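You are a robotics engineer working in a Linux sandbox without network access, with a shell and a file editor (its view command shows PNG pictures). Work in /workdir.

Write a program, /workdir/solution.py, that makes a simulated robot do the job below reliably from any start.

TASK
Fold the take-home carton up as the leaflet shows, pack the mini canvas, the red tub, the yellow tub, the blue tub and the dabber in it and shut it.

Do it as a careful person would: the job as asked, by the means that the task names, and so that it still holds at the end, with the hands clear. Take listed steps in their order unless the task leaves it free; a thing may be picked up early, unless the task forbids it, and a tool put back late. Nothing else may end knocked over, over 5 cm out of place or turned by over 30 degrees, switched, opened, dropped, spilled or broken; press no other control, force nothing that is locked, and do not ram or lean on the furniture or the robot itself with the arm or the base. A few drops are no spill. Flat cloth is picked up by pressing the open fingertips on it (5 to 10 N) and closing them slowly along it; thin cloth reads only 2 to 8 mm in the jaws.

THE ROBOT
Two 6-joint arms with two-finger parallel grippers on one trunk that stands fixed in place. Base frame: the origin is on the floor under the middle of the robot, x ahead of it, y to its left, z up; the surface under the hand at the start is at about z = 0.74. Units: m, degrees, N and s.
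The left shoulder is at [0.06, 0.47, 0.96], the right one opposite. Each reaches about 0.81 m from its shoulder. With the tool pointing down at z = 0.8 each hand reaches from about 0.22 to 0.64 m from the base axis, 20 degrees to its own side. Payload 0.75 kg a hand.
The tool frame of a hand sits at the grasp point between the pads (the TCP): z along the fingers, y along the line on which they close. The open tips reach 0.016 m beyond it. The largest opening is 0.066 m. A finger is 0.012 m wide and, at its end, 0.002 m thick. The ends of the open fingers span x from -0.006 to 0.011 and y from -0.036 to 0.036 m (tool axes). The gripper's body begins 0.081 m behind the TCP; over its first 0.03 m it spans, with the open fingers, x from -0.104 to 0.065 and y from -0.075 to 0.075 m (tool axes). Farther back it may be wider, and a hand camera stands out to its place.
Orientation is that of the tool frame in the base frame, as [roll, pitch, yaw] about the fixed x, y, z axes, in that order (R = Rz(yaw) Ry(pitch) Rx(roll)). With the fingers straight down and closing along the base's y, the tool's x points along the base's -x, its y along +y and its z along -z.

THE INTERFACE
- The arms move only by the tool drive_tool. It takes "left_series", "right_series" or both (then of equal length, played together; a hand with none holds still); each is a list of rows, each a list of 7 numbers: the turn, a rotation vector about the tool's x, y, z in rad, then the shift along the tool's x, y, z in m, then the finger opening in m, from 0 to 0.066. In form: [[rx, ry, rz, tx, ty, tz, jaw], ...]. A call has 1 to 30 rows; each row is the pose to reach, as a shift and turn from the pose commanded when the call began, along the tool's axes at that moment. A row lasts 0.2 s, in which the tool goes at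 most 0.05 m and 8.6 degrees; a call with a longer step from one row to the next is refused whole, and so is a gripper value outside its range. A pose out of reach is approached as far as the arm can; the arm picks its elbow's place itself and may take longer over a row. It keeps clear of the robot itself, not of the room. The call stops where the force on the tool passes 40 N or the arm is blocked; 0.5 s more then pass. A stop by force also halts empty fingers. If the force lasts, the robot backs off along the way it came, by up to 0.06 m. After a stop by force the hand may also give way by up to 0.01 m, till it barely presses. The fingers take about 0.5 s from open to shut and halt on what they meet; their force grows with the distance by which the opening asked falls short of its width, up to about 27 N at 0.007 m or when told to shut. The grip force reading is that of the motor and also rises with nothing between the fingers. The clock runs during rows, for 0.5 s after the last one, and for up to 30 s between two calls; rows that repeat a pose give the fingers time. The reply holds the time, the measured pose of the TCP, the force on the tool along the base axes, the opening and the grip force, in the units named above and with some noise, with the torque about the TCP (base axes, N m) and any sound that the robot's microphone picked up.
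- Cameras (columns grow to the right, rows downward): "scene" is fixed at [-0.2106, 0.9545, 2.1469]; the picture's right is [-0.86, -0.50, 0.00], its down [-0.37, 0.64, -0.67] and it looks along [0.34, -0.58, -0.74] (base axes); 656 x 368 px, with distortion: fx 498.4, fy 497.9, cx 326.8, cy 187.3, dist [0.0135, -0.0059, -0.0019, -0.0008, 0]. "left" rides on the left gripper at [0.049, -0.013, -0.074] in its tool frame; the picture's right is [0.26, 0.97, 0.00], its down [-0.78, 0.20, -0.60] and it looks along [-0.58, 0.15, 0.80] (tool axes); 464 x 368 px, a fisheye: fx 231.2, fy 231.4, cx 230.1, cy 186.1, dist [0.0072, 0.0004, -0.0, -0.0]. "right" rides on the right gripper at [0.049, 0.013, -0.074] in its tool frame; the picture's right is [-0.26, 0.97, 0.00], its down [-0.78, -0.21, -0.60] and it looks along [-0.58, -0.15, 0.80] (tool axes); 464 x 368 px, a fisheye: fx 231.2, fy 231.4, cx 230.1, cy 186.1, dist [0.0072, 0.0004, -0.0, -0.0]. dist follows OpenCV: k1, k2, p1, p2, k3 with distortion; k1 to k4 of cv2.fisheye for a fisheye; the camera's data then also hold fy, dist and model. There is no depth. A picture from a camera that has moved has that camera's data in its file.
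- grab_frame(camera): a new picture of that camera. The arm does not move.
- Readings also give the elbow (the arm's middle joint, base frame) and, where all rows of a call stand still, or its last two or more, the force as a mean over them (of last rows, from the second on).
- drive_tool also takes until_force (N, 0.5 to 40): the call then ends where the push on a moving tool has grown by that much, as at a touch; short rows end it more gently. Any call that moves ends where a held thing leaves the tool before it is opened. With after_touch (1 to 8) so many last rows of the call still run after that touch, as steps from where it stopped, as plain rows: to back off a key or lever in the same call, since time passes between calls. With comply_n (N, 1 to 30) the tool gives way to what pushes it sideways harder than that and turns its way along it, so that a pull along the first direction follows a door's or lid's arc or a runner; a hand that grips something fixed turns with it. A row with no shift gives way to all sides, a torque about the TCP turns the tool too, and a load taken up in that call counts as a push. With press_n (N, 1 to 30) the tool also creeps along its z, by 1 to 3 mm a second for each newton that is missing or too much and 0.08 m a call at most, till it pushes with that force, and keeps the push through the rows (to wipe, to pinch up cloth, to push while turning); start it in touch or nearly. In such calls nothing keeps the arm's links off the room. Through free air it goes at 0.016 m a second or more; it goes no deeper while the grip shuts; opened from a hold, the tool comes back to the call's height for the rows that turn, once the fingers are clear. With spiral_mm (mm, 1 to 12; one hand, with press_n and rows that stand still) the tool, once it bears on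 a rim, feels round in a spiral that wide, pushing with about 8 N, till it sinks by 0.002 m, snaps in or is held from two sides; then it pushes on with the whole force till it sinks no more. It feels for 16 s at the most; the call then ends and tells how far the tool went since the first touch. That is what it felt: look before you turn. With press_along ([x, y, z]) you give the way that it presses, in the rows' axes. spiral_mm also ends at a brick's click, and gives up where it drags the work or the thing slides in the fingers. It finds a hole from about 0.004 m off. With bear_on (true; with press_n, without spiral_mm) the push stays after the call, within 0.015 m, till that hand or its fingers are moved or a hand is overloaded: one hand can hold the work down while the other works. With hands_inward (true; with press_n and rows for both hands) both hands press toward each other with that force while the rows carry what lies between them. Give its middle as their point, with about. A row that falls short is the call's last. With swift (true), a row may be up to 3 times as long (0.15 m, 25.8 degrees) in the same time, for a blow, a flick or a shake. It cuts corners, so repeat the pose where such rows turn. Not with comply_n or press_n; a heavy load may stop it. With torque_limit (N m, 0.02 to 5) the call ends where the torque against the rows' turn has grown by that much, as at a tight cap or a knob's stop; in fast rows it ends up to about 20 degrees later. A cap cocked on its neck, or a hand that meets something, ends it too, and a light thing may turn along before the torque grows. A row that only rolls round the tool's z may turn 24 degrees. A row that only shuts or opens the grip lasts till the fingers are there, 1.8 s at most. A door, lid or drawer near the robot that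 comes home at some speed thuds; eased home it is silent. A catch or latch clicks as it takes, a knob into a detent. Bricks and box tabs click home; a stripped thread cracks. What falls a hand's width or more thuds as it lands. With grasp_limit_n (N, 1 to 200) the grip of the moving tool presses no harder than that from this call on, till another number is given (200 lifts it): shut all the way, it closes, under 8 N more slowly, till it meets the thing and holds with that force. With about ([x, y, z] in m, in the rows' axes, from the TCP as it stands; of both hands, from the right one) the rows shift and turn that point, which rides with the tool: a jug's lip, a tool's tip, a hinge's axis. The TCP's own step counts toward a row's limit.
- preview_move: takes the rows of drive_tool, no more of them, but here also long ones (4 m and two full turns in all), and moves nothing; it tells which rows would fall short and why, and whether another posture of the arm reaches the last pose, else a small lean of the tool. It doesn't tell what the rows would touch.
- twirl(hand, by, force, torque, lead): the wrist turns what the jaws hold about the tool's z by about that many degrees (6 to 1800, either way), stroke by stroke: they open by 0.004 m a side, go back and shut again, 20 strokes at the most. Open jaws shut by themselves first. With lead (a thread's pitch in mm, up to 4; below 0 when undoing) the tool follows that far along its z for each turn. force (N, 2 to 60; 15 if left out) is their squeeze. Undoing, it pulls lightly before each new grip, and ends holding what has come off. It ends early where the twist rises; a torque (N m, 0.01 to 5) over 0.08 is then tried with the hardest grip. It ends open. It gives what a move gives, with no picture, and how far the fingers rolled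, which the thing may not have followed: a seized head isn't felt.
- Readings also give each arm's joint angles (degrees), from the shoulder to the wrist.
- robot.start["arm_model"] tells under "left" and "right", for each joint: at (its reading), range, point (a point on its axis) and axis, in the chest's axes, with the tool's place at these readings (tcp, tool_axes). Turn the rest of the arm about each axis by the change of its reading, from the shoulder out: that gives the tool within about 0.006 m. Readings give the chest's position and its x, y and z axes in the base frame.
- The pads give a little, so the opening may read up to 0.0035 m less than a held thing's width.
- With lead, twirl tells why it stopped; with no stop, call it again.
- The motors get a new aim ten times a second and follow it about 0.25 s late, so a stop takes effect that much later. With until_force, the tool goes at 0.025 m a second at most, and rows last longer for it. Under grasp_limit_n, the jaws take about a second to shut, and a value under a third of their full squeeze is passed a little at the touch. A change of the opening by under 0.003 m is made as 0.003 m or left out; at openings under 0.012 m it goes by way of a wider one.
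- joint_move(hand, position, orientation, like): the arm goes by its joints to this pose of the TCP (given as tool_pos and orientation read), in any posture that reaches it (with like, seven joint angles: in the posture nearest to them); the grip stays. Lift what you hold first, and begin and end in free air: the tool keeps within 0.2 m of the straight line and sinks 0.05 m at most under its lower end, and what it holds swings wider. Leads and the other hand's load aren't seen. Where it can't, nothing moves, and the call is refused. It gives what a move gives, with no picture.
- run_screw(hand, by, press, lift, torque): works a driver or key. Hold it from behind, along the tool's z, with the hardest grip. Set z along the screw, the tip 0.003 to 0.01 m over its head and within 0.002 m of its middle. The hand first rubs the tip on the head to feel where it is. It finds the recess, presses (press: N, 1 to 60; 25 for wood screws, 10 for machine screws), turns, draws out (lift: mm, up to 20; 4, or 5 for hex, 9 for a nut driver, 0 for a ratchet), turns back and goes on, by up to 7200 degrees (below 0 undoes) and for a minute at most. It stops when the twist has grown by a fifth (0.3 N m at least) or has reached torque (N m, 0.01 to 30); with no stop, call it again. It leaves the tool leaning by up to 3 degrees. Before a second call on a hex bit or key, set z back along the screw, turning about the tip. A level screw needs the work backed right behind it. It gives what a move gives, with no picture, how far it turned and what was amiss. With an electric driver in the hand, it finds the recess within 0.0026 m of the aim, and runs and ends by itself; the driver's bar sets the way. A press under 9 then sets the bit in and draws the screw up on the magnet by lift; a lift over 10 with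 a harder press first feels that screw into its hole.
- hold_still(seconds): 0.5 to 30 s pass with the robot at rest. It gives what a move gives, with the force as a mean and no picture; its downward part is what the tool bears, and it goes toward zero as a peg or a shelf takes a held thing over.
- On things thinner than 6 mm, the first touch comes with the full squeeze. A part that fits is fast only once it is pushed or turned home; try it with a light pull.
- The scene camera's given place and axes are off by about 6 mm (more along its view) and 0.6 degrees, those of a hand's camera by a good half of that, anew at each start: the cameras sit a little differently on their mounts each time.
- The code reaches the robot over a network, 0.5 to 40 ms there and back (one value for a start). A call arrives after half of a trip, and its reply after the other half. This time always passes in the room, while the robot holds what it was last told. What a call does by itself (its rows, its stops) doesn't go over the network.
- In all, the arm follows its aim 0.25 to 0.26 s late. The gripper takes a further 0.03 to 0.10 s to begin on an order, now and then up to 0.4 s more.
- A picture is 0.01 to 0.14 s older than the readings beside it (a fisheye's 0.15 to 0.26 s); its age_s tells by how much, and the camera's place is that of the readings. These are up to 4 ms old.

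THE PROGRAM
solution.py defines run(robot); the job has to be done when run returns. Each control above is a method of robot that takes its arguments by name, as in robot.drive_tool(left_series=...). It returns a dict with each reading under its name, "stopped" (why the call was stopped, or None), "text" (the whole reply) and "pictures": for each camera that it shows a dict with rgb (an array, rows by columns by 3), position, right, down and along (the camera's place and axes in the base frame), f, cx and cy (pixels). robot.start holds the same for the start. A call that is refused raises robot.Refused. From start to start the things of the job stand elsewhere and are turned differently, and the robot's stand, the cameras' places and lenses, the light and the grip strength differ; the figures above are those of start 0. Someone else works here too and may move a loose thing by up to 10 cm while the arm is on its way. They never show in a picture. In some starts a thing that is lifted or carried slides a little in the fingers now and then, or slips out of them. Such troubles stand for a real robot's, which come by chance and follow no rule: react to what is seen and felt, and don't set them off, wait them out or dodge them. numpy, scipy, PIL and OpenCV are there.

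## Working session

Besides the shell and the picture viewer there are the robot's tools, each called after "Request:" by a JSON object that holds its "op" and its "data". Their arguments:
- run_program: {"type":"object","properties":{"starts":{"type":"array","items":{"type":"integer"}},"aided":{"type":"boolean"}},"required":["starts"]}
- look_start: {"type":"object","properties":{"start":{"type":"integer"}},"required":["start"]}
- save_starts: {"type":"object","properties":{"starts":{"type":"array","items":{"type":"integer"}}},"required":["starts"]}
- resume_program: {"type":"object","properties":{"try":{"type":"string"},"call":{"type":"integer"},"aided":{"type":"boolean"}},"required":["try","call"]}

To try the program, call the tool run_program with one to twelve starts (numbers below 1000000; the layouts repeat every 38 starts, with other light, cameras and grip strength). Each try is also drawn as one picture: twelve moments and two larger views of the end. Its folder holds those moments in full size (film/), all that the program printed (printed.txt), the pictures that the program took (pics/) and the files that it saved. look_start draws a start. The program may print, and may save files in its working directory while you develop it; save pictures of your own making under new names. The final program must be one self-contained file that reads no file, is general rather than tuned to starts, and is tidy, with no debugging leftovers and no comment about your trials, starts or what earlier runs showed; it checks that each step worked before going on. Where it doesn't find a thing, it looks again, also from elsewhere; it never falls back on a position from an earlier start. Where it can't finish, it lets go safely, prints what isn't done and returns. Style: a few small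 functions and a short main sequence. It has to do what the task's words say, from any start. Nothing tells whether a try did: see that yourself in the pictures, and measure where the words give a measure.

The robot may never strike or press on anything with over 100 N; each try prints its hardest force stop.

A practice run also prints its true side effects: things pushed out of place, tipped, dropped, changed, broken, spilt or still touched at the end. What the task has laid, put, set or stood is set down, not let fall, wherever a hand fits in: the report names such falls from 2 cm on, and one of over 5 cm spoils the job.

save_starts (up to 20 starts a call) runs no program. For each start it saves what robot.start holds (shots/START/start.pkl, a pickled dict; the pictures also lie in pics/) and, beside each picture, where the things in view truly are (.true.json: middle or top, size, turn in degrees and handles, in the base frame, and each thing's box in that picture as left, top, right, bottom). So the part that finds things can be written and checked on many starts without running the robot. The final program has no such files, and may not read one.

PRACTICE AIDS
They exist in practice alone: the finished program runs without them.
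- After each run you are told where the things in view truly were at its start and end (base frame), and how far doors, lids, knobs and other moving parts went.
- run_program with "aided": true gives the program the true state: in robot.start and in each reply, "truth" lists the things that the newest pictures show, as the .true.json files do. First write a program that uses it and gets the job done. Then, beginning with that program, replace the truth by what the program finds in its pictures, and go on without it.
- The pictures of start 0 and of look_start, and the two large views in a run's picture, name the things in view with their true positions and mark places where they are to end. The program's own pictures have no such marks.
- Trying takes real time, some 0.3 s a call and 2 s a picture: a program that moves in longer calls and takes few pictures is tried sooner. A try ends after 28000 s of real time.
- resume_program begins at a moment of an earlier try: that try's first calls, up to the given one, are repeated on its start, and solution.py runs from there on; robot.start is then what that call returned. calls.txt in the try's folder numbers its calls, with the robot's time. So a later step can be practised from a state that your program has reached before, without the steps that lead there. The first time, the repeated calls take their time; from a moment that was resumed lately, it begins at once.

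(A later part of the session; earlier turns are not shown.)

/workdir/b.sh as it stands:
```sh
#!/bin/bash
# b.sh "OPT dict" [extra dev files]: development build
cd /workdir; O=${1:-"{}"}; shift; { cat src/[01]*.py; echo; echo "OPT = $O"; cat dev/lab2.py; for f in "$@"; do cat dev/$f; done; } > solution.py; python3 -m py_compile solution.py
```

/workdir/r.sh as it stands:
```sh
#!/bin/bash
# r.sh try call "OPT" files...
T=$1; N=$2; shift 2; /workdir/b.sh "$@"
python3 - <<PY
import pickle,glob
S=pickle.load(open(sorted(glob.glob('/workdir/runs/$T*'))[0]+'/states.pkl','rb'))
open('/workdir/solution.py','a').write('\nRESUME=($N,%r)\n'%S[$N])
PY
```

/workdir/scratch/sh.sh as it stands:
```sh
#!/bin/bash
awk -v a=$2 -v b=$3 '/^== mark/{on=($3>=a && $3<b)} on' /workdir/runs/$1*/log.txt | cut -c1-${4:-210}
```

Request:
{"op": "resume_program", "data": {"try": "077_start257", "call": 705, "aided": true}}

```text
start 257: the program ran to its end; ended at 919 s after 2 calls; force stops 0; side effects: none; picture: runs/079_start257/film.png
truly, at the start (base frame, m): take-home carton middle [0.459, -0.059, 0.741], turned 15.0 degrees; mini canvas middle [0.522, -0.391, 0.754], turned -103.0 degrees; take-home carton inside top [0.459, -0.057, 0.743], turned 15.0 degrees; red tub middle [0.554, 0.377, 0.756], turned 70.0 degrees; yellow tub middle [0.487, 0.402, 0.756], turned 110.0 degrees; blue tub middle [0.419, 0.426, 0.756], turned 150.0 degrees; dabber middle [0.411, -0.361, 0.754], turned -13.0 degrees; take-home carton lid flap middle [0.371, 0.277, 0.741], turned to 0.0 degrees (shut 90.0, open 0.0); take-home carton lid middle [0.399, 0.169, 0.741], turned to 0.0 degrees (shut 90.0, open 0.0); take-home carton left lid wing middle [0.296, 0.146, 0.741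], turned to 0.0 degrees (shut 90.0, open 0.0); take-home carton right lid wing middle [0.501, 0.199, 0.741], turned to 0.0 degrees (shut 90.0, open 0.0); take-home carton left side middle [0.348, -0.089, 0.741], turned to 0.0 degrees (shut 90.0, open 0.0); tub board middle [0.476, 0.397, 0.749], turned 70.0 degrees; take-home carton left back ear middle [0.317, 0.028, 0.741], turned to 0.0 degrees (shut 90.0, open 0.0); take-home carton back wall middle [0.429, 0.058, 0.741], turned to -0.0 degrees (shut 90.0, open 0.0); take-home carton left front ear middle [0.379, -0.207, 0.741], turned to -0.0 degrees (shut 90.0, open 0.0)
truly, at the end (base frame, m): take-home carton middle [0.381, -0.097, 0.741], turned 1.0 degrees; mini canvas middle [0.343, -0.137, 0.751], turned 2.0 degrees; take-home carton inside top [0.381, -0.096, 0.743], turned 1.0 degrees; red tub middle [0.381, -0.073, 0.753], turned 41.0 degrees; yellow tub middle [0.339, -0.038, 0.753], turned 60.0 degrees; blue tub middle [0.424, -0.038, 0.753], turned 124.0 degrees; take-home carton wall top middle [0.382, -0.191, 0.79], turned to 80.8 degrees (shut 90.0, open 0.0); take-home carton left front ear middle [0.319, -0.191, 0.766], turned to 89.6 degrees (shut 90.0, open 0.0); take-home carton lid flap middle [0.382, -0.182, 0.782], turned to 89.5 degrees (shut 90.0, open 0.0); take-home carton front wall middle [0.382, -0.194, 0.766], turned to 89.5 degrees (shut 90.0, open 0.0); take-home carton inner wall middle [0.382, -0.187, 0.767], turned to 98.2 degrees (shut 90.0, open 0.0); canvas board middle [0.462, -0.382, 0.749], turned -101.0 degrees; tub board middle [0.476, 0.397, 0.749], turned 70.0 degrees; take-home carton lid middle [0.381, -0.09, 0.796], turned to 89.0 degrees (shut 90.0, open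 0.0); take-home carton left lid wing middle [0.296, -0.095, 0.777], turned to 94.6 degrees (shut 90.0, open 0.0); take-home carton left side middle [0.289, -0.098, 0.766], turned to 88.8 degrees (shut 90.0, open 0.0)
truly, parts that move: take-home carton lid flap turns from 90 (shut) to 0 (open) degrees: 0 at the start, 0 to 122.7 on the way, 89.5 at the end; take-home carton lid turns from 90 (shut) to 0 (open) degrees: 0 at the start, -1.2 to 89 on the way, 89 at the end; take-home carton left lid wing turns from 90 (shut) to 0 (open) degrees: 0 at the start, 0 to 172 on the way, 94.6 at the end; take-home carton right lid wing turns from 90 (shut) to 0 (open) degrees: 0 at the start, 0 to 172 on the way, 95.7 at the end; take-home carton left side turns from 90 (shut) to 0 (open) degrees: 0 at the start, 0 to 140.6 on the way, 88.8 at the end; take-home carton left back ear turns from 90 (shut) to 0 (open) degrees: 0 at the start, -12.6 to 172 on the way, 89.3 at the end; take-home carton back wall turns from 90 (shut) to 0 (open) degrees: -0 at the start, -0.1 to 92.4 on the way, 87.1 at the end; take-home carton left front ear turns from 90 (shut) to 0 (open) degrees: -0 at the start, -12.6 to 135.4 on the way, 89.6 at the end
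```

```bash
cd /workdir; cut -c1-230 runs/079_start257/log.txt
```

```text
DONE 4 0
FINISHED
== mark 705 end
```

```bash
cd /workdir; sed -i "s/if (x.what, x.name) in d.get('done', \[\])}/if (x.what, x.name) in d.get('done', []) and x.name != OPT.get('redo')}/" dev/lab2.py; grep -c redo dev/lab2.py; ./r.sh 077_start257 705 "dict(log=1,redo='lid')"
```

```text
1
```

Request:
{"op": "resume_program", "data": {"try": "077_start257", "call": 705, "aided": true}}

```text
start 257: the program ran to its end; ended at 937 s after 15 calls; force stops 0; side effects: none; picture: runs/080_start257/film.png
truly, at the start (base frame, m): take-home carton middle [0.459, -0.059, 0.741], turned 15.0 degrees; mini canvas middle [0.522, -0.391, 0.754], turned -103.0 degrees; take-home carton inside top [0.459, -0.057, 0.743], turned 15.0 degrees; red tub middle [0.554, 0.377, 0.756], turned 70.0 degrees; yellow tub middle [0.487, 0.402, 0.756], turned 110.0 degrees; blue tub middle [0.419, 0.426, 0.756], turned 150.0 degrees; dabber middle [0.411, -0.361, 0.754], turned -13.0 degrees; take-home carton lid flap middle [0.371, 0.277, 0.741], turned to 0.0 degrees (shut 90.0, open 0.0); take-home carton lid middle [0.399, 0.169, 0.741], turned to 0.0 degrees (shut 90.0, open 0.0); take-home carton left lid wing middle [0.296, 0.146, 0.741], turned to 0.0 degrees (shut 90.0, open 0.0); take-home carton right lid wing middle [0.501, 0.199, 0.741], turned to 0.0 degrees (shut 90.0, open 0.0); take-home carton left side middle [0.348, -0.089, 0.741], turned to 0.0 degrees (shut 90.0, open 0.0); tub board middle [0.476, 0.397, 0.749], turned 70.0 degrees; take-home carton left back ear middle [0.317, 0.028, 0.741], turned to 0.0 degrees (shut 90.0, open 0.0); take-home carton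 back wall middle [0.429, 0.058, 0.741], turned to -0.0 degrees (shut 90.0, open 0.0); take-home carton left front ear middle [0.379, -0.207, 0.741], turned to -0.0 degrees (shut 90.0, open 0.0)
truly, at the end (base frame, m): take-home carton middle [0.385, -0.108, 0.741], turned 1.0 degrees; take-home carton inside top [0.385, -0.107, 0.743], turned 1.0 degrees; take-home carton wall top middle [0.387, -0.202, 0.79], turned to 80.9 degrees (shut 90.0, open 0.0); take-home carton front wall middle [0.387, -0.205, 0.766], turned to 89.5 degrees (shut 90.0, open 0.0); take-home carton inner wall middle [0.386, -0.198, 0.767], turned to 98.2 degrees (shut 90.0, open 0.0); canvas board middle [0.462, -0.382, 0.749], turned -101.0 degrees; tub board middle [0.476, 0.397, 0.749], turned 70.0 degrees; take-home carton lid middle [0.385, -0.103, 0.786], turned to 92.9 degrees (shut 90.0, open 0.0); take-home carton left side middle [0.293, -0.11, 0.766], turned to 89.5 degrees (shut 90.0, open 0.0); take-home carton left lid wing middle [0.299, -0.107, 0.767], turned to 94.6 degrees (shut 90.0, open 0.0); take-home carton right side middle [0.477, -0.107, 0.766], turned to 89.5 degrees (shut 90.0, open 0.0); take-home carton left back ear middle [0.319, -0.017, 0.766], turned to 91.9 degrees (shut 90.0, open 0.0); take-home carton back wall middle [0.383, -0.011, 0.766], turned to 89.1 degrees (shut 90.0, open 0.0)
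truly, parts that move: take-home carton lid flap turns from 90 (shut) to 0 (open) degrees: 0 at the start, 0 to 89.5 on the way, 87.2 at the end; take-home carton lid turns from 90 (shut) to 0 (open) degrees: 0 at the start, 0 to 92.9 on the way, 92.9 at the end; take-home carton left lid wing turns from 90 (shut) to 0 (open) degrees: 0 at the start, 0 to 94.6 on the way, 94.6 at the end; take-home carton right lid wing turns from 90 (shut) to 0 (open) degrees: 0 at the start, 0 to 0 on the way, 0 at the end; take-home carton left side turns from 90 (shut) to 0 (open) degrees: 0 at the start, 0 to 89.5 on the way, 89.5 at the end; take-home carton left back ear turns from 90 (shut) to 0 (open) degrees: 0 at the start, 0 to 94 on the way, 91.9 at the end; take-home carton back wall turns from 90 (shut) to 0 (open) degrees: -0 at the start, -0 to 90.7 on the way, 89.1 at the end; take-home carton left front ear turns from 90 (shut) to 0 (open) degrees: -0 at the start, -0 to -0 on the way, -0 at the end
```

```bash
cd /workdir; cut -c1-230 runs/080_start257/log.txt; scratch/sh.sh 077_start255 300 470 200 | grep -v '^ #.*\(jaw\|pinch\|edge\|up \)' | head -90
```

```text
== mark 705 lid
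ACT lid shut 14.0
 stances front r along 0 lean 0 tilt 0 side -1 score 14.0; back l along 0 lean 0 tilt 0 side 1 score 14.9;
 see 708 rl 0.81 0.78x104 0.81x196 top+9 inner-8 back+4 lid-4 flap-20 bearL+7
WRONG 708 {'flap': -20}
 #712 home | l [1 72 30] e[1 0 -1] F[-5 8 14] gap 65.1/2 | r [-1 -67 46] e[-0 -1 -1] F[-2 -3 13] gap 0.0/25 | back=91 lid=92 bearL=94 | [0.381, -0.097, 0.741] 1.0 0
 #715 off | l [0 117 82] e[0 -0 1] F[6 -7 -4] gap 64.2/0 | flap=87 bearL=92 | [0.381, -0.097, 0.741] 1.0 0
 see 718 lr 0.85 0.82x88 0.85x260 top+9 inner-8 back+4 lid-8 flap-16 bearL+5
  -> 718 t=933 [ 0.384 -0.106] 1 top=90(81) inner=90(98) lid=85(93) flap=72(87)  tilt 0
DONE 4 933
FINISHED
== mark 718 end
== mark 310 front
 here -4.0; (-1,0,1) -4.1 (-1,-1,1) -4.1 (-2,0,1) -4.1 (-1,0,2) -4.0 (0,0,2) -4.0 (0,-1,2) -4.0 (0,1,2) -4.0 (-1,1,2) -4.0 (-1,1,1) -4.7 (-2,1,2) -4.0 (-1,2,2) -4.0 (0,2,2) -4.0 (1,2,2) -4.4 (0,2,3) -
ACT front crease_lip -4.0
 stances front r along 0 lean 0 tilt 26 side -1 score -4.0;
 see 314 r 0.63 0.63x193 front-5 top+13 inner-6 sideL+11 fearL-7 sideR+8 fearR-9
 see 314 r 0.63 0.63x192 front-5 top+13 inner-6 sideL+11 fearL-7 sideR+8 fearR-9
 #319 grip | r [-2 -125  37] e[-2 -2 -2] F[0 -0 5] gap 3.4/14 | front=56 top=32 sideL=64 | [0.43, -0.101, 0.742] 18.0 0
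 #320 down | r [-2 -145  5] e[-2 -3 -2] F[2 -0 6] gap 4.2/14 | front=6 top=76 | [0.43, -0.101, 0.742] 18.0 0
 #321 bend | r [-2 -147  4] e[-1 -4 -3] F[-10 -4  9] gap 3.4/14 | front=2 top=99 inner=10 | [0.431, -0.101, 0.742] 18.0 0
 see 326 lr 0.86 0.89x43 0.86x214 top+10 inner-9 sideL+11 sideR+6
  -> 326 t=479 [ 0.43  -0.103] 17 front=15(18) top=65(55) inner=-8(1) sideL=75(64) fearL=83(85) sideR=70(64) fearR=84(85)  
== mark 326 front
ACT front roll_front 9.6
 stances front r along 0 lean -8 tilt 0 side -1 score 12.2; front l along 0 lean 0 tilt 30 side 1 score 9.6;
 see 329 rl 0.75 0.73x283 0.75x475 top+5 inner-6 sideL+10 bearR+4
 see 333 r 0.74 0.74x284 top+4 inner-5 sideL+9
 #337 wall /11 | r [-4 -123  34] e[1 3 10] F[11 -4 -3] gap 0.0/25 | hold 28 | front=57 top=55 inner=1 | [0.433, -0.104, 0.741] 18.0 0
 #338 wall /11 | r [-5 -104  35] e[0 -1 -3] F[11 -6 0] gap 0.0/26 | hold 25 | front=84 top=51 fearL=98 fearR=98 | [0.433, -0.104, 0.741] 18.0 0
 #339 wall /11 | r [-7 -100  37] e[-2 -2 -2] F[9 -6 -5] gap 0.0/26 | hold 26 | front=91 top=48 sideL=66 fearL=109 fearR=109 | [0.433, -0.104, 0.741] 18.0 0
 see 342 r 0.73 0.73x123 front-5 top+14 inner-5 sideL+7
 #345 over /11 | r [-5 -122  52] e[-0 5 2] F[1 -2 4] gap 56.0/0 | hold 23 | front=37 top=52 fearL=85 fearR=85 | [0.434, -0.104, 0.741] 18.0 0
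 #346 over /11 | r [-2 -124  50] e[3 -26  1] F[-8 -14 11] gap 48.2/0 | hold 27 | | [0.434, -0.103, 0.741] 19.0 0
 #347 over /11 | r [-2 -84 65] e[3 9 15] F[3 -5 9] gap 39.5/0 | hold 24 | front=96 top=-1 inner=-5 fearL=104 fearR=104 | [0.435, -0.103, 0.741] 19.0 0
UPSET 347 a finger has landed on the front wall
 see 352 lr 0.90 0.92x173 0.90x357 
  -> 352 t=514 [ 0.429 -0.089] 18 front=44(43) top=31(32) inner=-2(1) sideL=68(67)  
== mark 352 front
 here 0.7; (-1,0,1) 0.8 (-1,-1,1) 0.8 (-2,0,1) 0.8 (-2,-1,1) 0.8 (-2,1,1) 0.8 (-1,1,1) 0.2 (-2,1,2) 0.8 (-2,2,1) 0.9 (-2,2,2) 0.8 (-1,2,2) 0.8
ACT front crease_lip 0.7
 stances front r along 0 lean -8 tilt 26 side -1 score 0.7;
 see 354 r 0.87 0.87x251 top+5 inner-5
 #359 grip | r [-7 -133  30] e[-2 -2 -3] F[2 -0 0] gap 3.6/14 | front=38 top=43 inner=1 fearL=85 sideR=67 fearR=85 | [0.429, -0.085, 0.741] 19.0 0
 #360 down | r [-7 -144  4] e[-2 -1 -4] F[7 1 8] gap 2.8/12 | front=0 top=72 | [0.429, -0.084, 0.742] 19.0 0
 #361 bend | r [-6 -144  7] e[-1 -1 0] F[-12 -4 11] gap 3.9/16 | front=3 top=93 inner=15 | [0.429, -0.084, 0.742] 19.0 0
 see 366 lr 0.90 0.90x43 0.90x239 top+11 inner-11
  -> 366 t=540 [ 0.431 -0.089] 18 front=17(20) top=61(50) inner=-10(1)  
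== mark 366 front
ACT front roll_front 10.5
 stances front r along 0 lean 8 tilt 0 side -1 score 11.5; front l along 0 lean 0 tilt 30 side -1 score 10.5;
 see 369 rl 0.88 0.91x208 0.88x375 top+6 inner-7
 see 373 r 0.89 0.89x215 top+6 inner-7
 #377 wall /12 | r [ 4 -115  34] e[-0 9 6] F[10 -4 -7] gap 0.0/25 | hold 27 | front=65 top=50 inner=1 | [0.433, -0.09, 0.741] 19.0 0
 #378 wall /12 | r [ 5 -101  37] e[0 -3 -2] F[8 -6 -0] gap 0.0/25 | hold 28 | front=88 top=45 fearL=100 fearR=100 | [0.433, -0.09, 0.741] 19.0 0
 #379 wall /12 | r [ 5 -100  37] e[0 -2 -2] F[11 -6 -6] gap 0.0/25 | hold 28 | front=90 fearL=103 fearR=103 | [0.433, -0.09, 0.741] 19.0 0
 see 382 r 0.84 0.84x81 front-6 top+16
 #385 over /12 | r [ 3 -121  51] e[-1 5 1] F[1 -1 3] gap 56.3/0 | hold 24 | front=34 fearL=85 fearR=85 | [0.433, -0.09, 0.741] 19.0 0
 #386 over /12 | r [ 9 -121  50] e[4 -23  1] F[-4 -13 10] gap 48.2/0 | hold 26 | front=38 | [0.435, -0.088, 0.741] 20.0 0
 #387 over /12 | r [9 -93 65] e[4 -1 15] F[-3 -8 14] gap 39.5/0 | hold 26 | front=80 top=14 inner=-4 | [0.436, -0.088, 0.741] 20.0 0
UPSET 387 a finger has landed on the front wall
 see 392 lr 0.89 0.91x176 0.89x356 front+4 top-9
  -> 392 t=572 [ 0.435 -0.093] 19 front=44(40) top=36(44) inner=3(0)  
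== mark 392 front
ACT front roll_front 9.3
 stances front r along 0 lean 0 tilt 0 side -1 score 12.0; front l along 0 lean 0 tilt 30 side 1 score 9.3;
 see 395 rl 0.80 0.77x183 0.80x377 top-8 inner+4
 see 399 r 0.75 0.75x165 top-9 inner+5 mm+7
 #402 over /11 | r [-1 -131  56] e[-1 2 -0] F[11 -2 -5] gap 49.0/0 | hold 25 | front=58 top=49 inner=1 | [0.438, -0.092, 0.741] 20.0 0
 #403 over /11 | r [-4 -99 56] e[-3 3 -2] F[-1 -0 4] gap 41.2/0 | hold 25 | front=73 top=59 fearL=86 | [0.438, -0.092, 0.741] 20.0 0
 #404 over /11 | r [-3 -94 56] e[-2 0 -2] F[-9 -1 4] gap 38.4/1 | hold 25 | front=77 inner=2 fearL=92 fearR=92 | [0.438, -0.092, 0.741] 20.0 0
 #405 over /11 | r [-1 -86 48] e[-0 3 2] F[1 -0 7] gap 32.5/3 | hold 24 | front=89 top=74 sideL=78 fearL=120 fearR=119 | [0.438, -0.092, 0.741] 20.0 0
 #406 over /11 | r [-0 -82 48] e[0 5 3] F[-4 -1 11] gap 29.1/5 | hold 26 | front=92 top=80 inner=5 sideL=85 fearL=129 fearR=128 | [0.438, -0.092, 0.741] 20.0 0
 #407 over /11 | r [-0 -82 47] e[0 3 2] F[2 -10 20] gap 29.4/6 | hold 24 | | [0.438, -0.092, 0.741] 20.0 0
 #408 over /11 | r [-4 -81 45] e[-4 3 -5] F[-6 -11  5] gap 45.1/4 | hold 29 | top=62 sideL=84 fearL=108 fearR=120 | [0.438, -0.092, 0.741] 20.0 0
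 #409 over /11 | r [-4 -81 45] e[-3 1 -2] F[10 -10 -0] gap 38.9/2 | hold 24 | top=70 fearL=106 fearR=117 | [0.438, -0.092, 0.741] 20.0 0
 #410 over /11 | r [-2 -83 51] e[-2 1 8] F[-12 -6 15] gap 28.3/1 | hold 24 | inner=12 fearR=110 | [0.438, -0.092, 0.741] 20.0 0
 #411 over /11 | r [-1 -94 48] e[-1 -1 -1] F[-0 -1 6] gap 22.4/2 | hold 21 | front=81 top=82 inner=6 sideL=85 fearL=94 fearR=94 | [0.438, -0.092, 0.741] 20.0 0
 #412 over /12 | r [-1 -90 47] e[-0 2 -2] F[-3 -2 7] gap 20.7/4 | hold 24 | front=86 top=91 sideL=90 fearL=101 fearR=101 | [0.438, -0.092, 0.741] 20.0 0
 #413 over /12 | r [-2 -86 48] e[-2 2 -1] F[7 -10  6] gap 20.7/5 | hold 29 | front=91 top=83 | [0.438, -0.092, 0.741] 20.0 0
 #414 over /12 | r [-5 -82 49] e[-4 2 -1] F[-10 -12  6] gap 45.1/4 | hold 28 | top=56 inner=3 fearR=102 | [0.438, -0.092, 0.741] 20.0 0
 #415 over /12 | r [-1 -81 44] e[-1 1 -3] F[9 -10 -4] gap 39.2/3 | hold 26 | top=74 | [0.438, -0.092, 0.741] 20.0 0
 #416 over /12 | r [-0 -83 46] e[0 1 4] F[-6 -4 6] gap 28.6/0 | hold 22 | top=84 inner=8 | [0.438, -0.092, 0.741] 20.0 0
 #417 over /13 | r [-4 -83 16] e[-3 0 -6] F[-2 -2 8] gap 28.6/4 | hold 23 | top=98 inner=52 fearL=92 fearR=92 | [0.438, -0.092, 0.741] 20.0 0
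 #418 over /13 | r [1 -83  5] e[1 -1 1] F[1 -1 7] gap 28.6/4 | hold 23 | inner=58 | [0.438, -0.092, 0.741] 20.0 0
 #419 over /13 | r [1 -83  3] e[1 -0 1] F[-0 -2 10] gap 28.3/3 | hold 22 | | [0.438, -0.092, 0.741] 20.0 0
   !! 426 heard: click, click
 see 432 lr 0.85 0.85x156 0.85x204 top+11 inner-7
  -> 432 t=622 [ 0.437 -0.093] 20 front=90(90) top=91(80) inner=92(99) sideL=86(89) fearL=90(90) sideR=90(nan) fearR=90(90)  
DONE 0 622
DONE 1 622
== mark 432 back
ACT back fold_back 7.9
 stances lid l along 0 lean 15 tilt -42 side 1 score 7.9;
 see 436 l 0.81 0.81x222 
 stances lid r along 0 lean 0 tilt 45 side 1 score 14.5;
 see 441 r 0.78 0.78x170 top+11 inner-7
 #444 tray /13 | r [-3 -95 36] e[-3 1 1] F[10 -11 -4] gap 0.0/26 | hold 28 | front=90 back=5 | [0.437, -0.09, 0.75] 20.0 5
 #445 tray /13 | r [-4 -56 124] e[-3 -1 -1] F[-4 -11  3] gap 0.0/25 | hold 26 | back=32 | [0.432, -0.076, 0.793] 20.0 32
 #446 tray /13 | r [-3 31 186] e[-3 5 2] F[-8 -7 10] gap 0.0/25 | hold 24 | back=64 | [0.419, -0.039, 0.828] 20.0 64
 #447 tray /13 | r [3 125 196] e[4 1 1] F[-12 -4 17] gap 0.0/26 | hold 24 | back=91 bearL=112 bearR=112 | [0.404, 0.003, 0.838] 20.0 91
 #449 off /13 | r [-1 -71 158] e[-1 -2 -4] F[-1 -1 -5] gap 0.0/26 | hold 24 | back=35 bearL=96 bearR=96 | [0.432, -0.074, 0.797] 20.0 35
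```

```bash
cd /workdir; scratch/sh.sh 077_start255 255 310 190 | grep -v '^ #.*\(jaw\|pinch\|edge\|up \)' | cut -c1-170; echo; awk '/^ACT front roll/{on=1} /^DONE 0/{on=0} on' runs/077_start258/log.txt | grep -v '^ #.*\(edge\)' | cut -c1-150 | head -48; for f in runs/07[257]_start*/log.txt; do awk -v r=${f:14:3} '/^ACT front roll/{on=1;w=0} on&&/ wall /{w=1} on&&/ over /{o=$0; sub(/.*hold [0-9]* \|/,"",o); sub(/\|.*/,"",o); gsub(/ (fear|side|bear)[LR]=[-0-9]*/,"",o); printf "%s w%d%s; ", r,w,o; on=0}' $f; done
```

```text
== mark 265 front
ACT front roll_front 10.3
 stances front r along 0 lean 0 tilt 0 side -1 score 12.2; front l along 0 lean 0 tilt 30 side -1 score 10.3;
 see 268 rl 0.83 0.84x233 0.83x404 top-14 inner+11
 see 272 r 0.85 0.85x223 top-13 inner+10
 #276 wall /14 | r [-0 -124  32] e[0 2 8] F[5 -4 -4] gap 0.0/26 | hold 25 | front=52 top=56 inner=1 | [0.427, -0.104, 0.741] 16.0 0
 #277 wall /14 | r [ 0 -105  36] e[0 -2 -2] F[9 -6 -1] gap 0.0/26 | hold 27 | front=80 top=53 fearL=89 fearR=88 | [0.427, -0.104, 0.741] 16.0 0
 #278 wall /14 | r [ 0 -100  36] e[0 -2 -2] F[8 -6 -2] gap 0.0/26 | hold 29 | front=89 top=49 fearL=100 fearR=100 | [0.427, -0.104, 0.741] 16.0 0
 see 281 r 0.68 0.68x104 front+9 inner+13
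 #284 over /14 | r [-6 -116  47] e[-5 9 -2] F[-3 1 3] gap 57.1/0 | hold 25 | front=38 top=52 fearL=75 fearR=76 | [0.427, -0.104, 0.741] 16.0 0
 #285 over /14 | r [ 1 -107  47] e[1 -9 -1] F[3 -6 -1] gap 48.4/4 | hold 25 | front=50 top=48 | [0.427, -0.104, 0.741] 16.0 0
   !! 286 stopped in row 1 (right hand): the held thing left the tool; 
 #287 over /14 | r [ 2 -103  46] e[2 -11 -3] F[11 -6 -6] gap 39.5/3 | hold 23 | front=61 top=29 inner=-2 fearL=79 fearR=80 | [0.428, -0.104, 0.741] 16.0 0
 #288 over /14 | r [-5 -100  34] e[-4 -11 -12] F[-1 -3 -5] gap 30.0/2 | hold 23 | top=38 | [0.428, -0.104, 0.741] 16.0 0
 #289 over /14 | r [-5 -93 34] e[-4 -6 -11] F[-1 -6 -6] gap 26.9/4 | hold 24 | front=74 top=33 fearL=84 fearR=85 | [0.428, -0.104, 0.741] 16.0 0
 #290 over /14 | r [-7 -82 38] e[-6 3 -7] F[9 -11 -8] gap 30.5/8 | hold 27 | front=96 top=6 inner=-4 fearL=112 sideR=74 fearR=114 | [0.427, -0.104, 0.742] 16.0 0
 #291 over /14 | r [-1 -69 66] e[-0 14 16] F[-7 -13  3] gap 45.9/9 | hold 25 | front=109 top=-7 inner=-3 fearL=151 sideR=62 fearR=151 | [0.428, -0.104, 0.741] 16.0 0
 #293 over /14 | r [2 -66 64] e[3 17 17] F[-2 -6 6] gap 38.9/4 | hold 23 | top=-4 inner=-5 fearL=145 sideR=59 fearR=145 | [0.428, -0.103, 0.741] 16.0 0
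 #294 over /14 | r [1 -90 41] e[1 -6 -2] F[-9 -4 1] gap 28.6/1 | hold 25 | front=81 top=7 inner=-1 fearL=85 sideR=64 fearR=85 | [0.428, -0.103, 0.741] 16.0 0
 #295 over /14 | r [-8 -86 13] e[-7 -3 -10] F[-11 -6  7] gap 29.4/2 | hold 22 | front=84 | [0.428, -0.103, 0.741] 16.0 0
 #296 over /14 | r [1 -85 13] e[1 -2 9] F[-19 -10 22] gap 30.2/4 | hold 26 | | [0.43, -0.101, 0.741] 17.0 0
 #297 over /14 | r [2 -84 13] e[3 -2 10] F[-21 -11 22] gap 30.2/4 | hold 24 | | [0.431, -0.101, 0.741] 18.0 0
 see 306 r 0.67 0.67x207 front-7 top+14 inner-4 fearL-10 sideR+12 fearR-10
 see 310 lr 0.80 0.82x193 0.80x430 front-5 top+13 inner-6 fearL-8 sideR+8 fearR-10
  -> 310 t=447 [ 0.43  -0.103] 17 front=55(60) top=32(19) inner=-5(1) fearL=77(85) sideR=73(64) fearR=75(85)  

ACT front roll_front 10.4
 stances front r along 0 lean -18 tilt 0 side -1 score 10.5; front l along 0 lean 0 tilt 30 side -1 score 10.4;
 see 300 rl 0.85 0.85x277 0.85x461 top-7 inner+4
 see 305 r 0.86 0.86x268 top-8 inner+4
 #309 wall /16 | r [-2 -127  33] e[4 1 8] F[5 -1 -4] gap 0.0/20 | hold 26 | front=51 top=59 inner=1 | [0.406, -0.067, 0.741] -4.0 0
 #310 wall /16 | r [-3 -106  37] e[2 -1 -1] F[0 -7 0] gap 0.0/20 | hold 27 | front=80 top=55 fearL=91 fearR=91 | [0.406, -0.067, 0.741] -4.0 0
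 #311 wall /16 | r [-3 -100  38] e[2 -1 -1] F[-0 -7 0] gap 0.0/20 | hold 26 | front=90 top=50 fearL=103 fearR=104 | [0.406, -0.067, 0.741] -4.0 0
 see 314 r 0.71 0.71x137 
 #317 over /16 | r [-3 -128  53] e[2 1 1] F[-4 -3 4] gap 54.6/0 | hold 26 | front=57 top=60 fearL=78 fearR=78 | [0.406, -0.067, 0.741] -4.0 0
 #318 over /16 | r [-4 -98 52] e[1 1 0] F[-6 -3 5] gap 47.4/0 | hold 27 | front=74 top=68 fearL=89 fearR=90 | [0.406, -0.067, 0.741] -4.0 0
 #319 over /16 | r [-4 -95 51] e[1 -2 -0] F[-0 -2 -2] gap 41.6/0 | hold 27 | top=72 inner=3 fearL=94 fearR=95 | [0.407, -0.067, 0.741] -4.0 0
 #320 over /16 | r [-3 -86 50] e[2 4 2] F[-1 -1 7] gap 32.0/3 | hold 25 | front=91 top=75 fearL=117 sideR=81 fearR=118 | [0.407, -0.067, 0.741] -4.0 0
 #321 over /16 | r [-3 -88 47] e[2 -0 0] F[-4 -7 21] gap 28.5/1 | hold 27 | front=87 top=92 inner=5 fearL=114 sideR=92 | [0.407, -0.067, 0.741] -4.0 0
 #322 over /16 | r [-3 -84 46] e[2 1 -1] F[7 -6 9] gap 29.4/4 | hold 30 | front=91 top=89 fearL=110 | [0.407, -0.067, 0.741] -4.0 0
 #323 over /16 | r [-6 -85 52] e[-1 0 1] F[3 -13  7] gap 45.1/3 | hold 30 | top=60 inner=2 fearL=93 sideR=89 fearR=93 | [0.407, -0.067, 0.741] -4.0 0
 #324 over /16 | r [-6 -83 46] e[-1 1 -2] F[1 -10 -3] gap 40.2/3 | hold 30 | top=76 | [0.407, -0.067, 0.741] -4.0 0
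 #325 over /16 | r [-7 -85 41] e[-2 -0 -3] F[-3 -5 8] gap 29.8/1 | hold 25 | top=98 inner=13 fearL=90 fearR=90 | [0.407, -0.067, 0.741] -4.0 0
 #326 over /16 | r [-6 -83 18] e[-1 -0 -6] F[-6 -6 6] gap 30.2/3 | hold 26 | inner=50 | [0.407, -0.067, 0.741] -4.0 0
 #327 over /16 | r [-5 -83  6] e[0 -0 1] F[-9 -11 12] gap 30.9/4 | hold 25 | inner=54 | [0.407, -0.067, 0.741] -4.0 0
 #328 over /16 | r [-5 -83  5] e[0 -0 1] F[3 -1 14] gap 30.9/4 | hold 25 | | [0.407, -0.067, 0.741] -4.0 0
 #329 pinch /16 | r [-5 -86  6] e[0 4 1] F[7 7 1] gap 24.2/24 | hold 24 | front=89 top=93 inner=67 | [0.407, -0.067, 0.741] -4.0 0
 #330 jaw 12.9 0.0 /16 | r [-5 -86  6] e[0 1 2] F[-8 -9 2] gap 22.7/21 | hold 25 | top=89 inner=73 | [0.407, -0.067, 0.741] -4.0 0
 #331 jaw 9.8 0.0 /16 | r [-5 -87  6] e[0 1 1] F[0 -2 4] gap 21.8/24 | hold 24 | top=87 inner=76 | [0.407, -0.067, 0.741] -4.0 0
 #332 jaw 6.7 0.0 /16 | r [-5 -87  6] e[0 1 2] F[-4 -4 4] gap 21.3/23 | hold 25 | | [0.407, -0.067, 0.741] -4.0 0
 #333 jaw 3.6 0.0 /16 | r [-5 -87  6] e[0 1 2] F[-1 -2 4] gap 21.0/22 | hold 25 | top=85 inner=80 | [0.407, -0.067, 0.741] -4.0 0
 #334 jaw 0.5 0.0 /16 | r [-5 -88  6] e[0 1 1] F[-1 -3 4] gap 18.9/21 | hold 25 | top=80 inner=88 | [0.407, -0.067, 0.741] -4.0 0
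 #335 jaw 9.0 0.0 /16 | r [-5 -89  5] e[0 1 1] F[5 4 3] gap 17.6/18 | hold 24 | top=77 inner=92 | [0.407, -0.067, 0.741] -4.0 0
 #336 jaw 5.8 0.0 /16 | r [-5 -91  6] e[1 -0 1] F[-1 -3 3] gap 13.0/21 | hold 25 | top=70 inner=104 | [0.407, -0.067, 0.741] -4.0 0
 #337 jaw 9.0 0.0 /16 | r [-5 -92  5] e[0 1 1] F[6 4 3] gap 11.4/13 | hold 24 | inner=107 | [0.407, -0.067, 0.741] -4.0 0
 #338 up /16 | r [-4 -94 86] e[1 -1 -3] F[-0 0 -5] gap 65.9/0 | hold 25 | | [0.407, -0.067, 0.741] -4.0 0
 see 339 r 0.50 0.50x128 front-9 top+20 inner-33 fearL-15 sideR-14 fearR-15 mm+9
 see 339 r 0.55 0.55x130 top+23 inner-26 fearL-15 sideR-14 fearR-15 mm+10
WRONG 339 {'top': 23, 'inner': -26}
 see 350 lr 0.71 0.84x144 0.71x313 front-5 top+24 inner-22 fearL-14 sideR-8 fearR-15
WRONG 350 {'top': 24, 'inner': -22}
  -> 350 t=470 [ 0.405 -0.064] -5 front=85(90) top=94(70) inner=84(106) fearL=76(90) sideR=80(88) fearR=75(90)  
== mark 350 front
ACT front roll_front 10.3
 stances front r along 0 lean 0 tilt 0 side -1 score 12.0; front l along 0 lean 0 tilt 30 side -1 score 10.3;
 see 353 rl 0.72 0.56x128 0.72x266 front-5 top+24 inner-22 sideL-12 fearL-14 fearR-15
WRONG 353 {'top': 24, 'inner': -22}
 see 357 r 0.51 0.51x130 front-5 top+24 inner-22 sideL-13 fearL-13 sideR-7
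WRONG 357 {'top': 24, 'inner': -22}
 see 357 r 0.51 0.51x131 front-5 top+24 inner-22 sideL-13 fearL-13 sideR-7
WRONG 357 {'top': 24, 'inner': -22}
 #360 over /16 | r [-3 -90 30] e[-3 0 -0] F[1 1 3] gap 61.9/0 | hold 27 | sideL=88 | [0.405, -0.066, 0.741] -4.0 0
 #361 over /16 | r [-5 -87  4] e[-4 -4 -9] F[-5 -8 8] gap 30.1/0 | hold 27 | | [0.405, -0.066, 0.741] -4.0 0
 #362 over /16 | r [-4 -86  3] e[-3 -4 1] F[-12 -16 13] gap 29.8/0 | hold 27 | | [0.405, -0.066, 0.741] -4.0 0
228 w1 front=58 top=57 ; 229 w1 front=59 top=58 ; 230 w1 front=57 top=58 ; 231 w1 front=73 top=70 ; 232 w1 front=59 top=58 ; 233 w1 front=59 top=60 ; 233 w0 front=55 top=58 ; 234 w1 front=58 top=59 ; 236 w1 front=58 top=58 ; 237 w1 front=59 top=58 ; 238 w1 front=60 top=56 ; 239 w1 front=60 top=60 ; 240 w1 front=58 top=57 ; 241 w1 front=58 top=61 ; 242 w1 front=62 top=50 ; 243 w1 front=60 top=57 ; 243 w0 front=58 top=59 ; 244 w1 front=62 top=55 ; 245 w1 front=58 top=60 ; 246 w1 front=58 top=60 ; 247 w1 front=57 top=58 ; 248 w1 front=58 top=61 ; 249 w1 front=59 top=58 ; 271 w1 front=59 top=56 ; 273 w1 front=57 top=60 ; 250 w1 front=59 top=56 ; 251 w1 front=59 top=58 ; 252 w1 front=60 top=63 ; 253 w1 front=57 top=60 ; 254 w1 front=59 top=58 ; 255 w1 front=38 top=52 ; 255 w1 front=37 top=52 ; 255 w1 front=34 ; 255 w0 front=58 top=49 inner=1 ; 256 w1 front=60 top=58 ; 257 w1 front=58 top=59 ; 258 w1 front=57 top=60 ; 258 w0 ; 259 w1 front=59 top=57 ; 282 w1 front=60 top=70 ; 283 w1 front=59 top=55 ; 
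```

```bash
cd /workdir; ls; wc -l src/*; grep -n "def roll_front" -A90 src/09_fold.py
```

```text
__pycache__
b.sh
dev
f.sh
final.py
g.sh
old
pics
r.sh
runs
scratch
seg.sh
shots
sim
solution.py
src
start0
    70 src/01_geo.py
    64 src/02_kin.py
    91 src/03_model.py
    92 src/04_view.py
   172 src/05_track.py
   101 src/06_find.py
   294 src/07_rig.py
   202 src/08_plan.py
   517 src/09_fold.py
   169 src/10_pack.py
   215 src/11_job.py
  1987 total
315:def roll_front(rig):
316-    """Stands the front wall up, rolls it over the ears and squeezes it till its tabs click into their slots."""
317-    team = Team(rig, 'right', 'front', lambda st: sum(roll_path(st), []), [0], ('front', [0, -20, 20, -40, 40], 150), later=TRAY, leans=(-18, -8, 0, 8))
318-    yield team.score
319-    st, arm = team.worker, team.arm
320-    def astride(z, gap, down=0.): return st.row(0, -3.4 if gap else -5.4, z, gap, push=-down * Z)
321-
322-    def squeeze(jaw, tilt=0.):
323-        team.work([st.row(1, 1.4, 0, max(9.6, arm.gap * 1000 - 3), tilt, -2 * Z, jaw=jaw)] * 2, grasp_limit_n=200, tag=f'jaw {jaw:.1f} {tilt}')
324-        return arm.gap * 1000
325-
326-    team.begin(roll_path(st)[0][0])
327-    for more in (0, 6):
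328-        wall, lip = rig.angle('front'), dict(top=rig.angle('top'), inner=rig.angle('inner'))
329-        if wall < 32 - more / 2:
330-            rig.drive({st.hand: [raised_row(wall_row(st, wall, 0, 45), mm) for mm in (85, 30)]}, jaws_first=True, grasp_limit_n=200)
331-            st.enter(wall_row(st, wall, 0, 14))
332-            expect(rig, 'front', 16, 30, 44, **lip)
333-            team.work([wall_row(st, angle) for angle in (*steps(wall, 90 + more, 10), 90 + more)], 4, tag='wall')
334-            rig.wait(2.5)
335-            team.work([wall_row(st, 60, 0), wall_row(st, 45, 0, 15), raised_row(wall_row(st, 45, 0, 20), 50)])
336-            st.look(guesses=rig.outcomes, shift=0.005)
337-    (first, *turn), seat, hook = roll_path(st)
338-    st.enter(first)
339-    rig.outcomes = [dict(zip(('front', 'top', 'inner'), angles)) for angles in ((80, 78, 65), (60, 70, 28), (54, 60, 5), (35, 35, 2), (12, 25, 0))]
340-    team.work(turn, 2, tag='over')
341-    if team.miss().imag < -14:
342-        raise Upset('a finger has landed on the front wall')
343-    for _ in range(3):
344-        team.work(seat, 2, tag='over')
345-        if team.miss().imag > -6 or not seat:
346-            break
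347-        seat = roll_path(st, 9)[1]
348-    team.work(hook, 2, tag='over')
349-    team.work([st.row(1, 1.4, 0, jaw, push=-2 * Z) for jaw in (25, 20, 16)], tag='pinch')
350-    while arm.gap > 0.0091 and arm.jaw > 0.002:
351-        squeeze(arm.jaw * 1000 - 3.1)
352-    if 7 < min(squeeze(jaw) for jaw in min(8.6, arm.gap * 1000) + np.array([0.4, -2.8, 0.4])) < 10.5:
353-        rig.outcomes.append(TRAY)
354-        rig.tried['squeezed'] += 1
355-        for tilt, jaw in itertools.product((4, 8, -3, 6), (5, 9)):
356-            if not rig.locked:
357-                squeeze(jaw, tilt)
358-    team.work([astride(0, 14, 2), astride(0, 24, 2), astride(4, 24), astride(50, 30), astride(85, 66)], tag='up')
359-    if rig.locked:
360-        return
361-    st.look(guesses=rig.outcomes, shift=0.005)
362-    if rig.angle('front', 'top', 'inner') > 250:
363-        st.enter(astride(58, 0))
364-        team.work([astride(49, 0, 4)])
365-        bear(rig, st.hand, 30)
366-        team.work([astride(50, 0), astride(60, 0)])
367-
368-
369-def fold_back(rig, _):
370-    """Holds the back wall down and swings the tray up against it, with the shut fingers on the front wall, so that no other crease
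371-    can give way."""
372-    def path(st):
373-        def at(angle, push=0., up=0., clear=0.):
374-            p, force = (17j - 195 - clear) * way(-angle) - SPAN['back'], (push + 1j * up) * way(-angle)
375-            return st.row(0, p.real, p.imag - 1.4, 0, push=np.array([force.real, 0, force.imag]))
376-        start = max(0, rig.angle('back'))
377-        up = [at(start, push) for push in (0, 5, 9, 9)] + [at(angle, 9, moment(angle, start) / 195) for angle in steps(start, 93, 5)]
378-        return at(start, clear=14), up, [at(angle, 6) for angle in steps(88, 42, 6)] + [at(40, clear=clear) for clear in (0, 14, 35)]
379-
380-    team = Team(rig, 'right', 'lid', lambda st: sum(path(st)[1:], []), [0], ('lid', [0], 12), (-30, -42, -20), dict(back=90), tilts=(45, 36), leans=(0, *LEANS))
381-    yield team.score
382-    team.begin(path(team.worker)[0])
383-    first, up, off = path(team.worker)
384-    team.worker.enter(first)
385-    expect(rig, 'back', 0, 12, 24, 46)
386-    rig.belief = rig.belief.guessing(dict(back=35))
387-    team.work(up, 6, tag='tray')
388-    rig.wait(3.5)
389-    team.work(off, tag='off')
390-
391-
392-def lid_path(st):
393-    """The shut fingers get under the lid's end, slide down to its crease as it rises, and press the back wall against its ears."""
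394-    wall, lid = st.rig.angle('back'), st.rig.angle('lid')
395-    behind_flap = 22 + SPAN['flap'] * max(0, cosd(wall + lid + st.rig.angle('flap')))
396-    rows = [lip_row(st, wall, lid, 22, -37, None, back=back) for back in (behind_flap, 0)]
397-    return rows + [lip_row(st, *row) for row in RAISE if row[0] + row[1] > wall + lid + 2]
398-
399-
400-def lid_row(st, lid, down=0., inward=0., clear=0., gap=64, wall=90):
401-    """The inner fingertip on the lid, and the outer one behind the back wall."""
402-    p = 46.6 * way(wall) + (np.interp(lid, [AJAR, 90], [54, 50]) - 1.4j) * way(wall + lid) + clear * (1 + 1j)
403-    return st.row(-1, p.real, p.imag, gap, np.interp(lid, [38, AJAR], [-45, -37]), np.array([-inward, 0, -down]))
404-
405-
```

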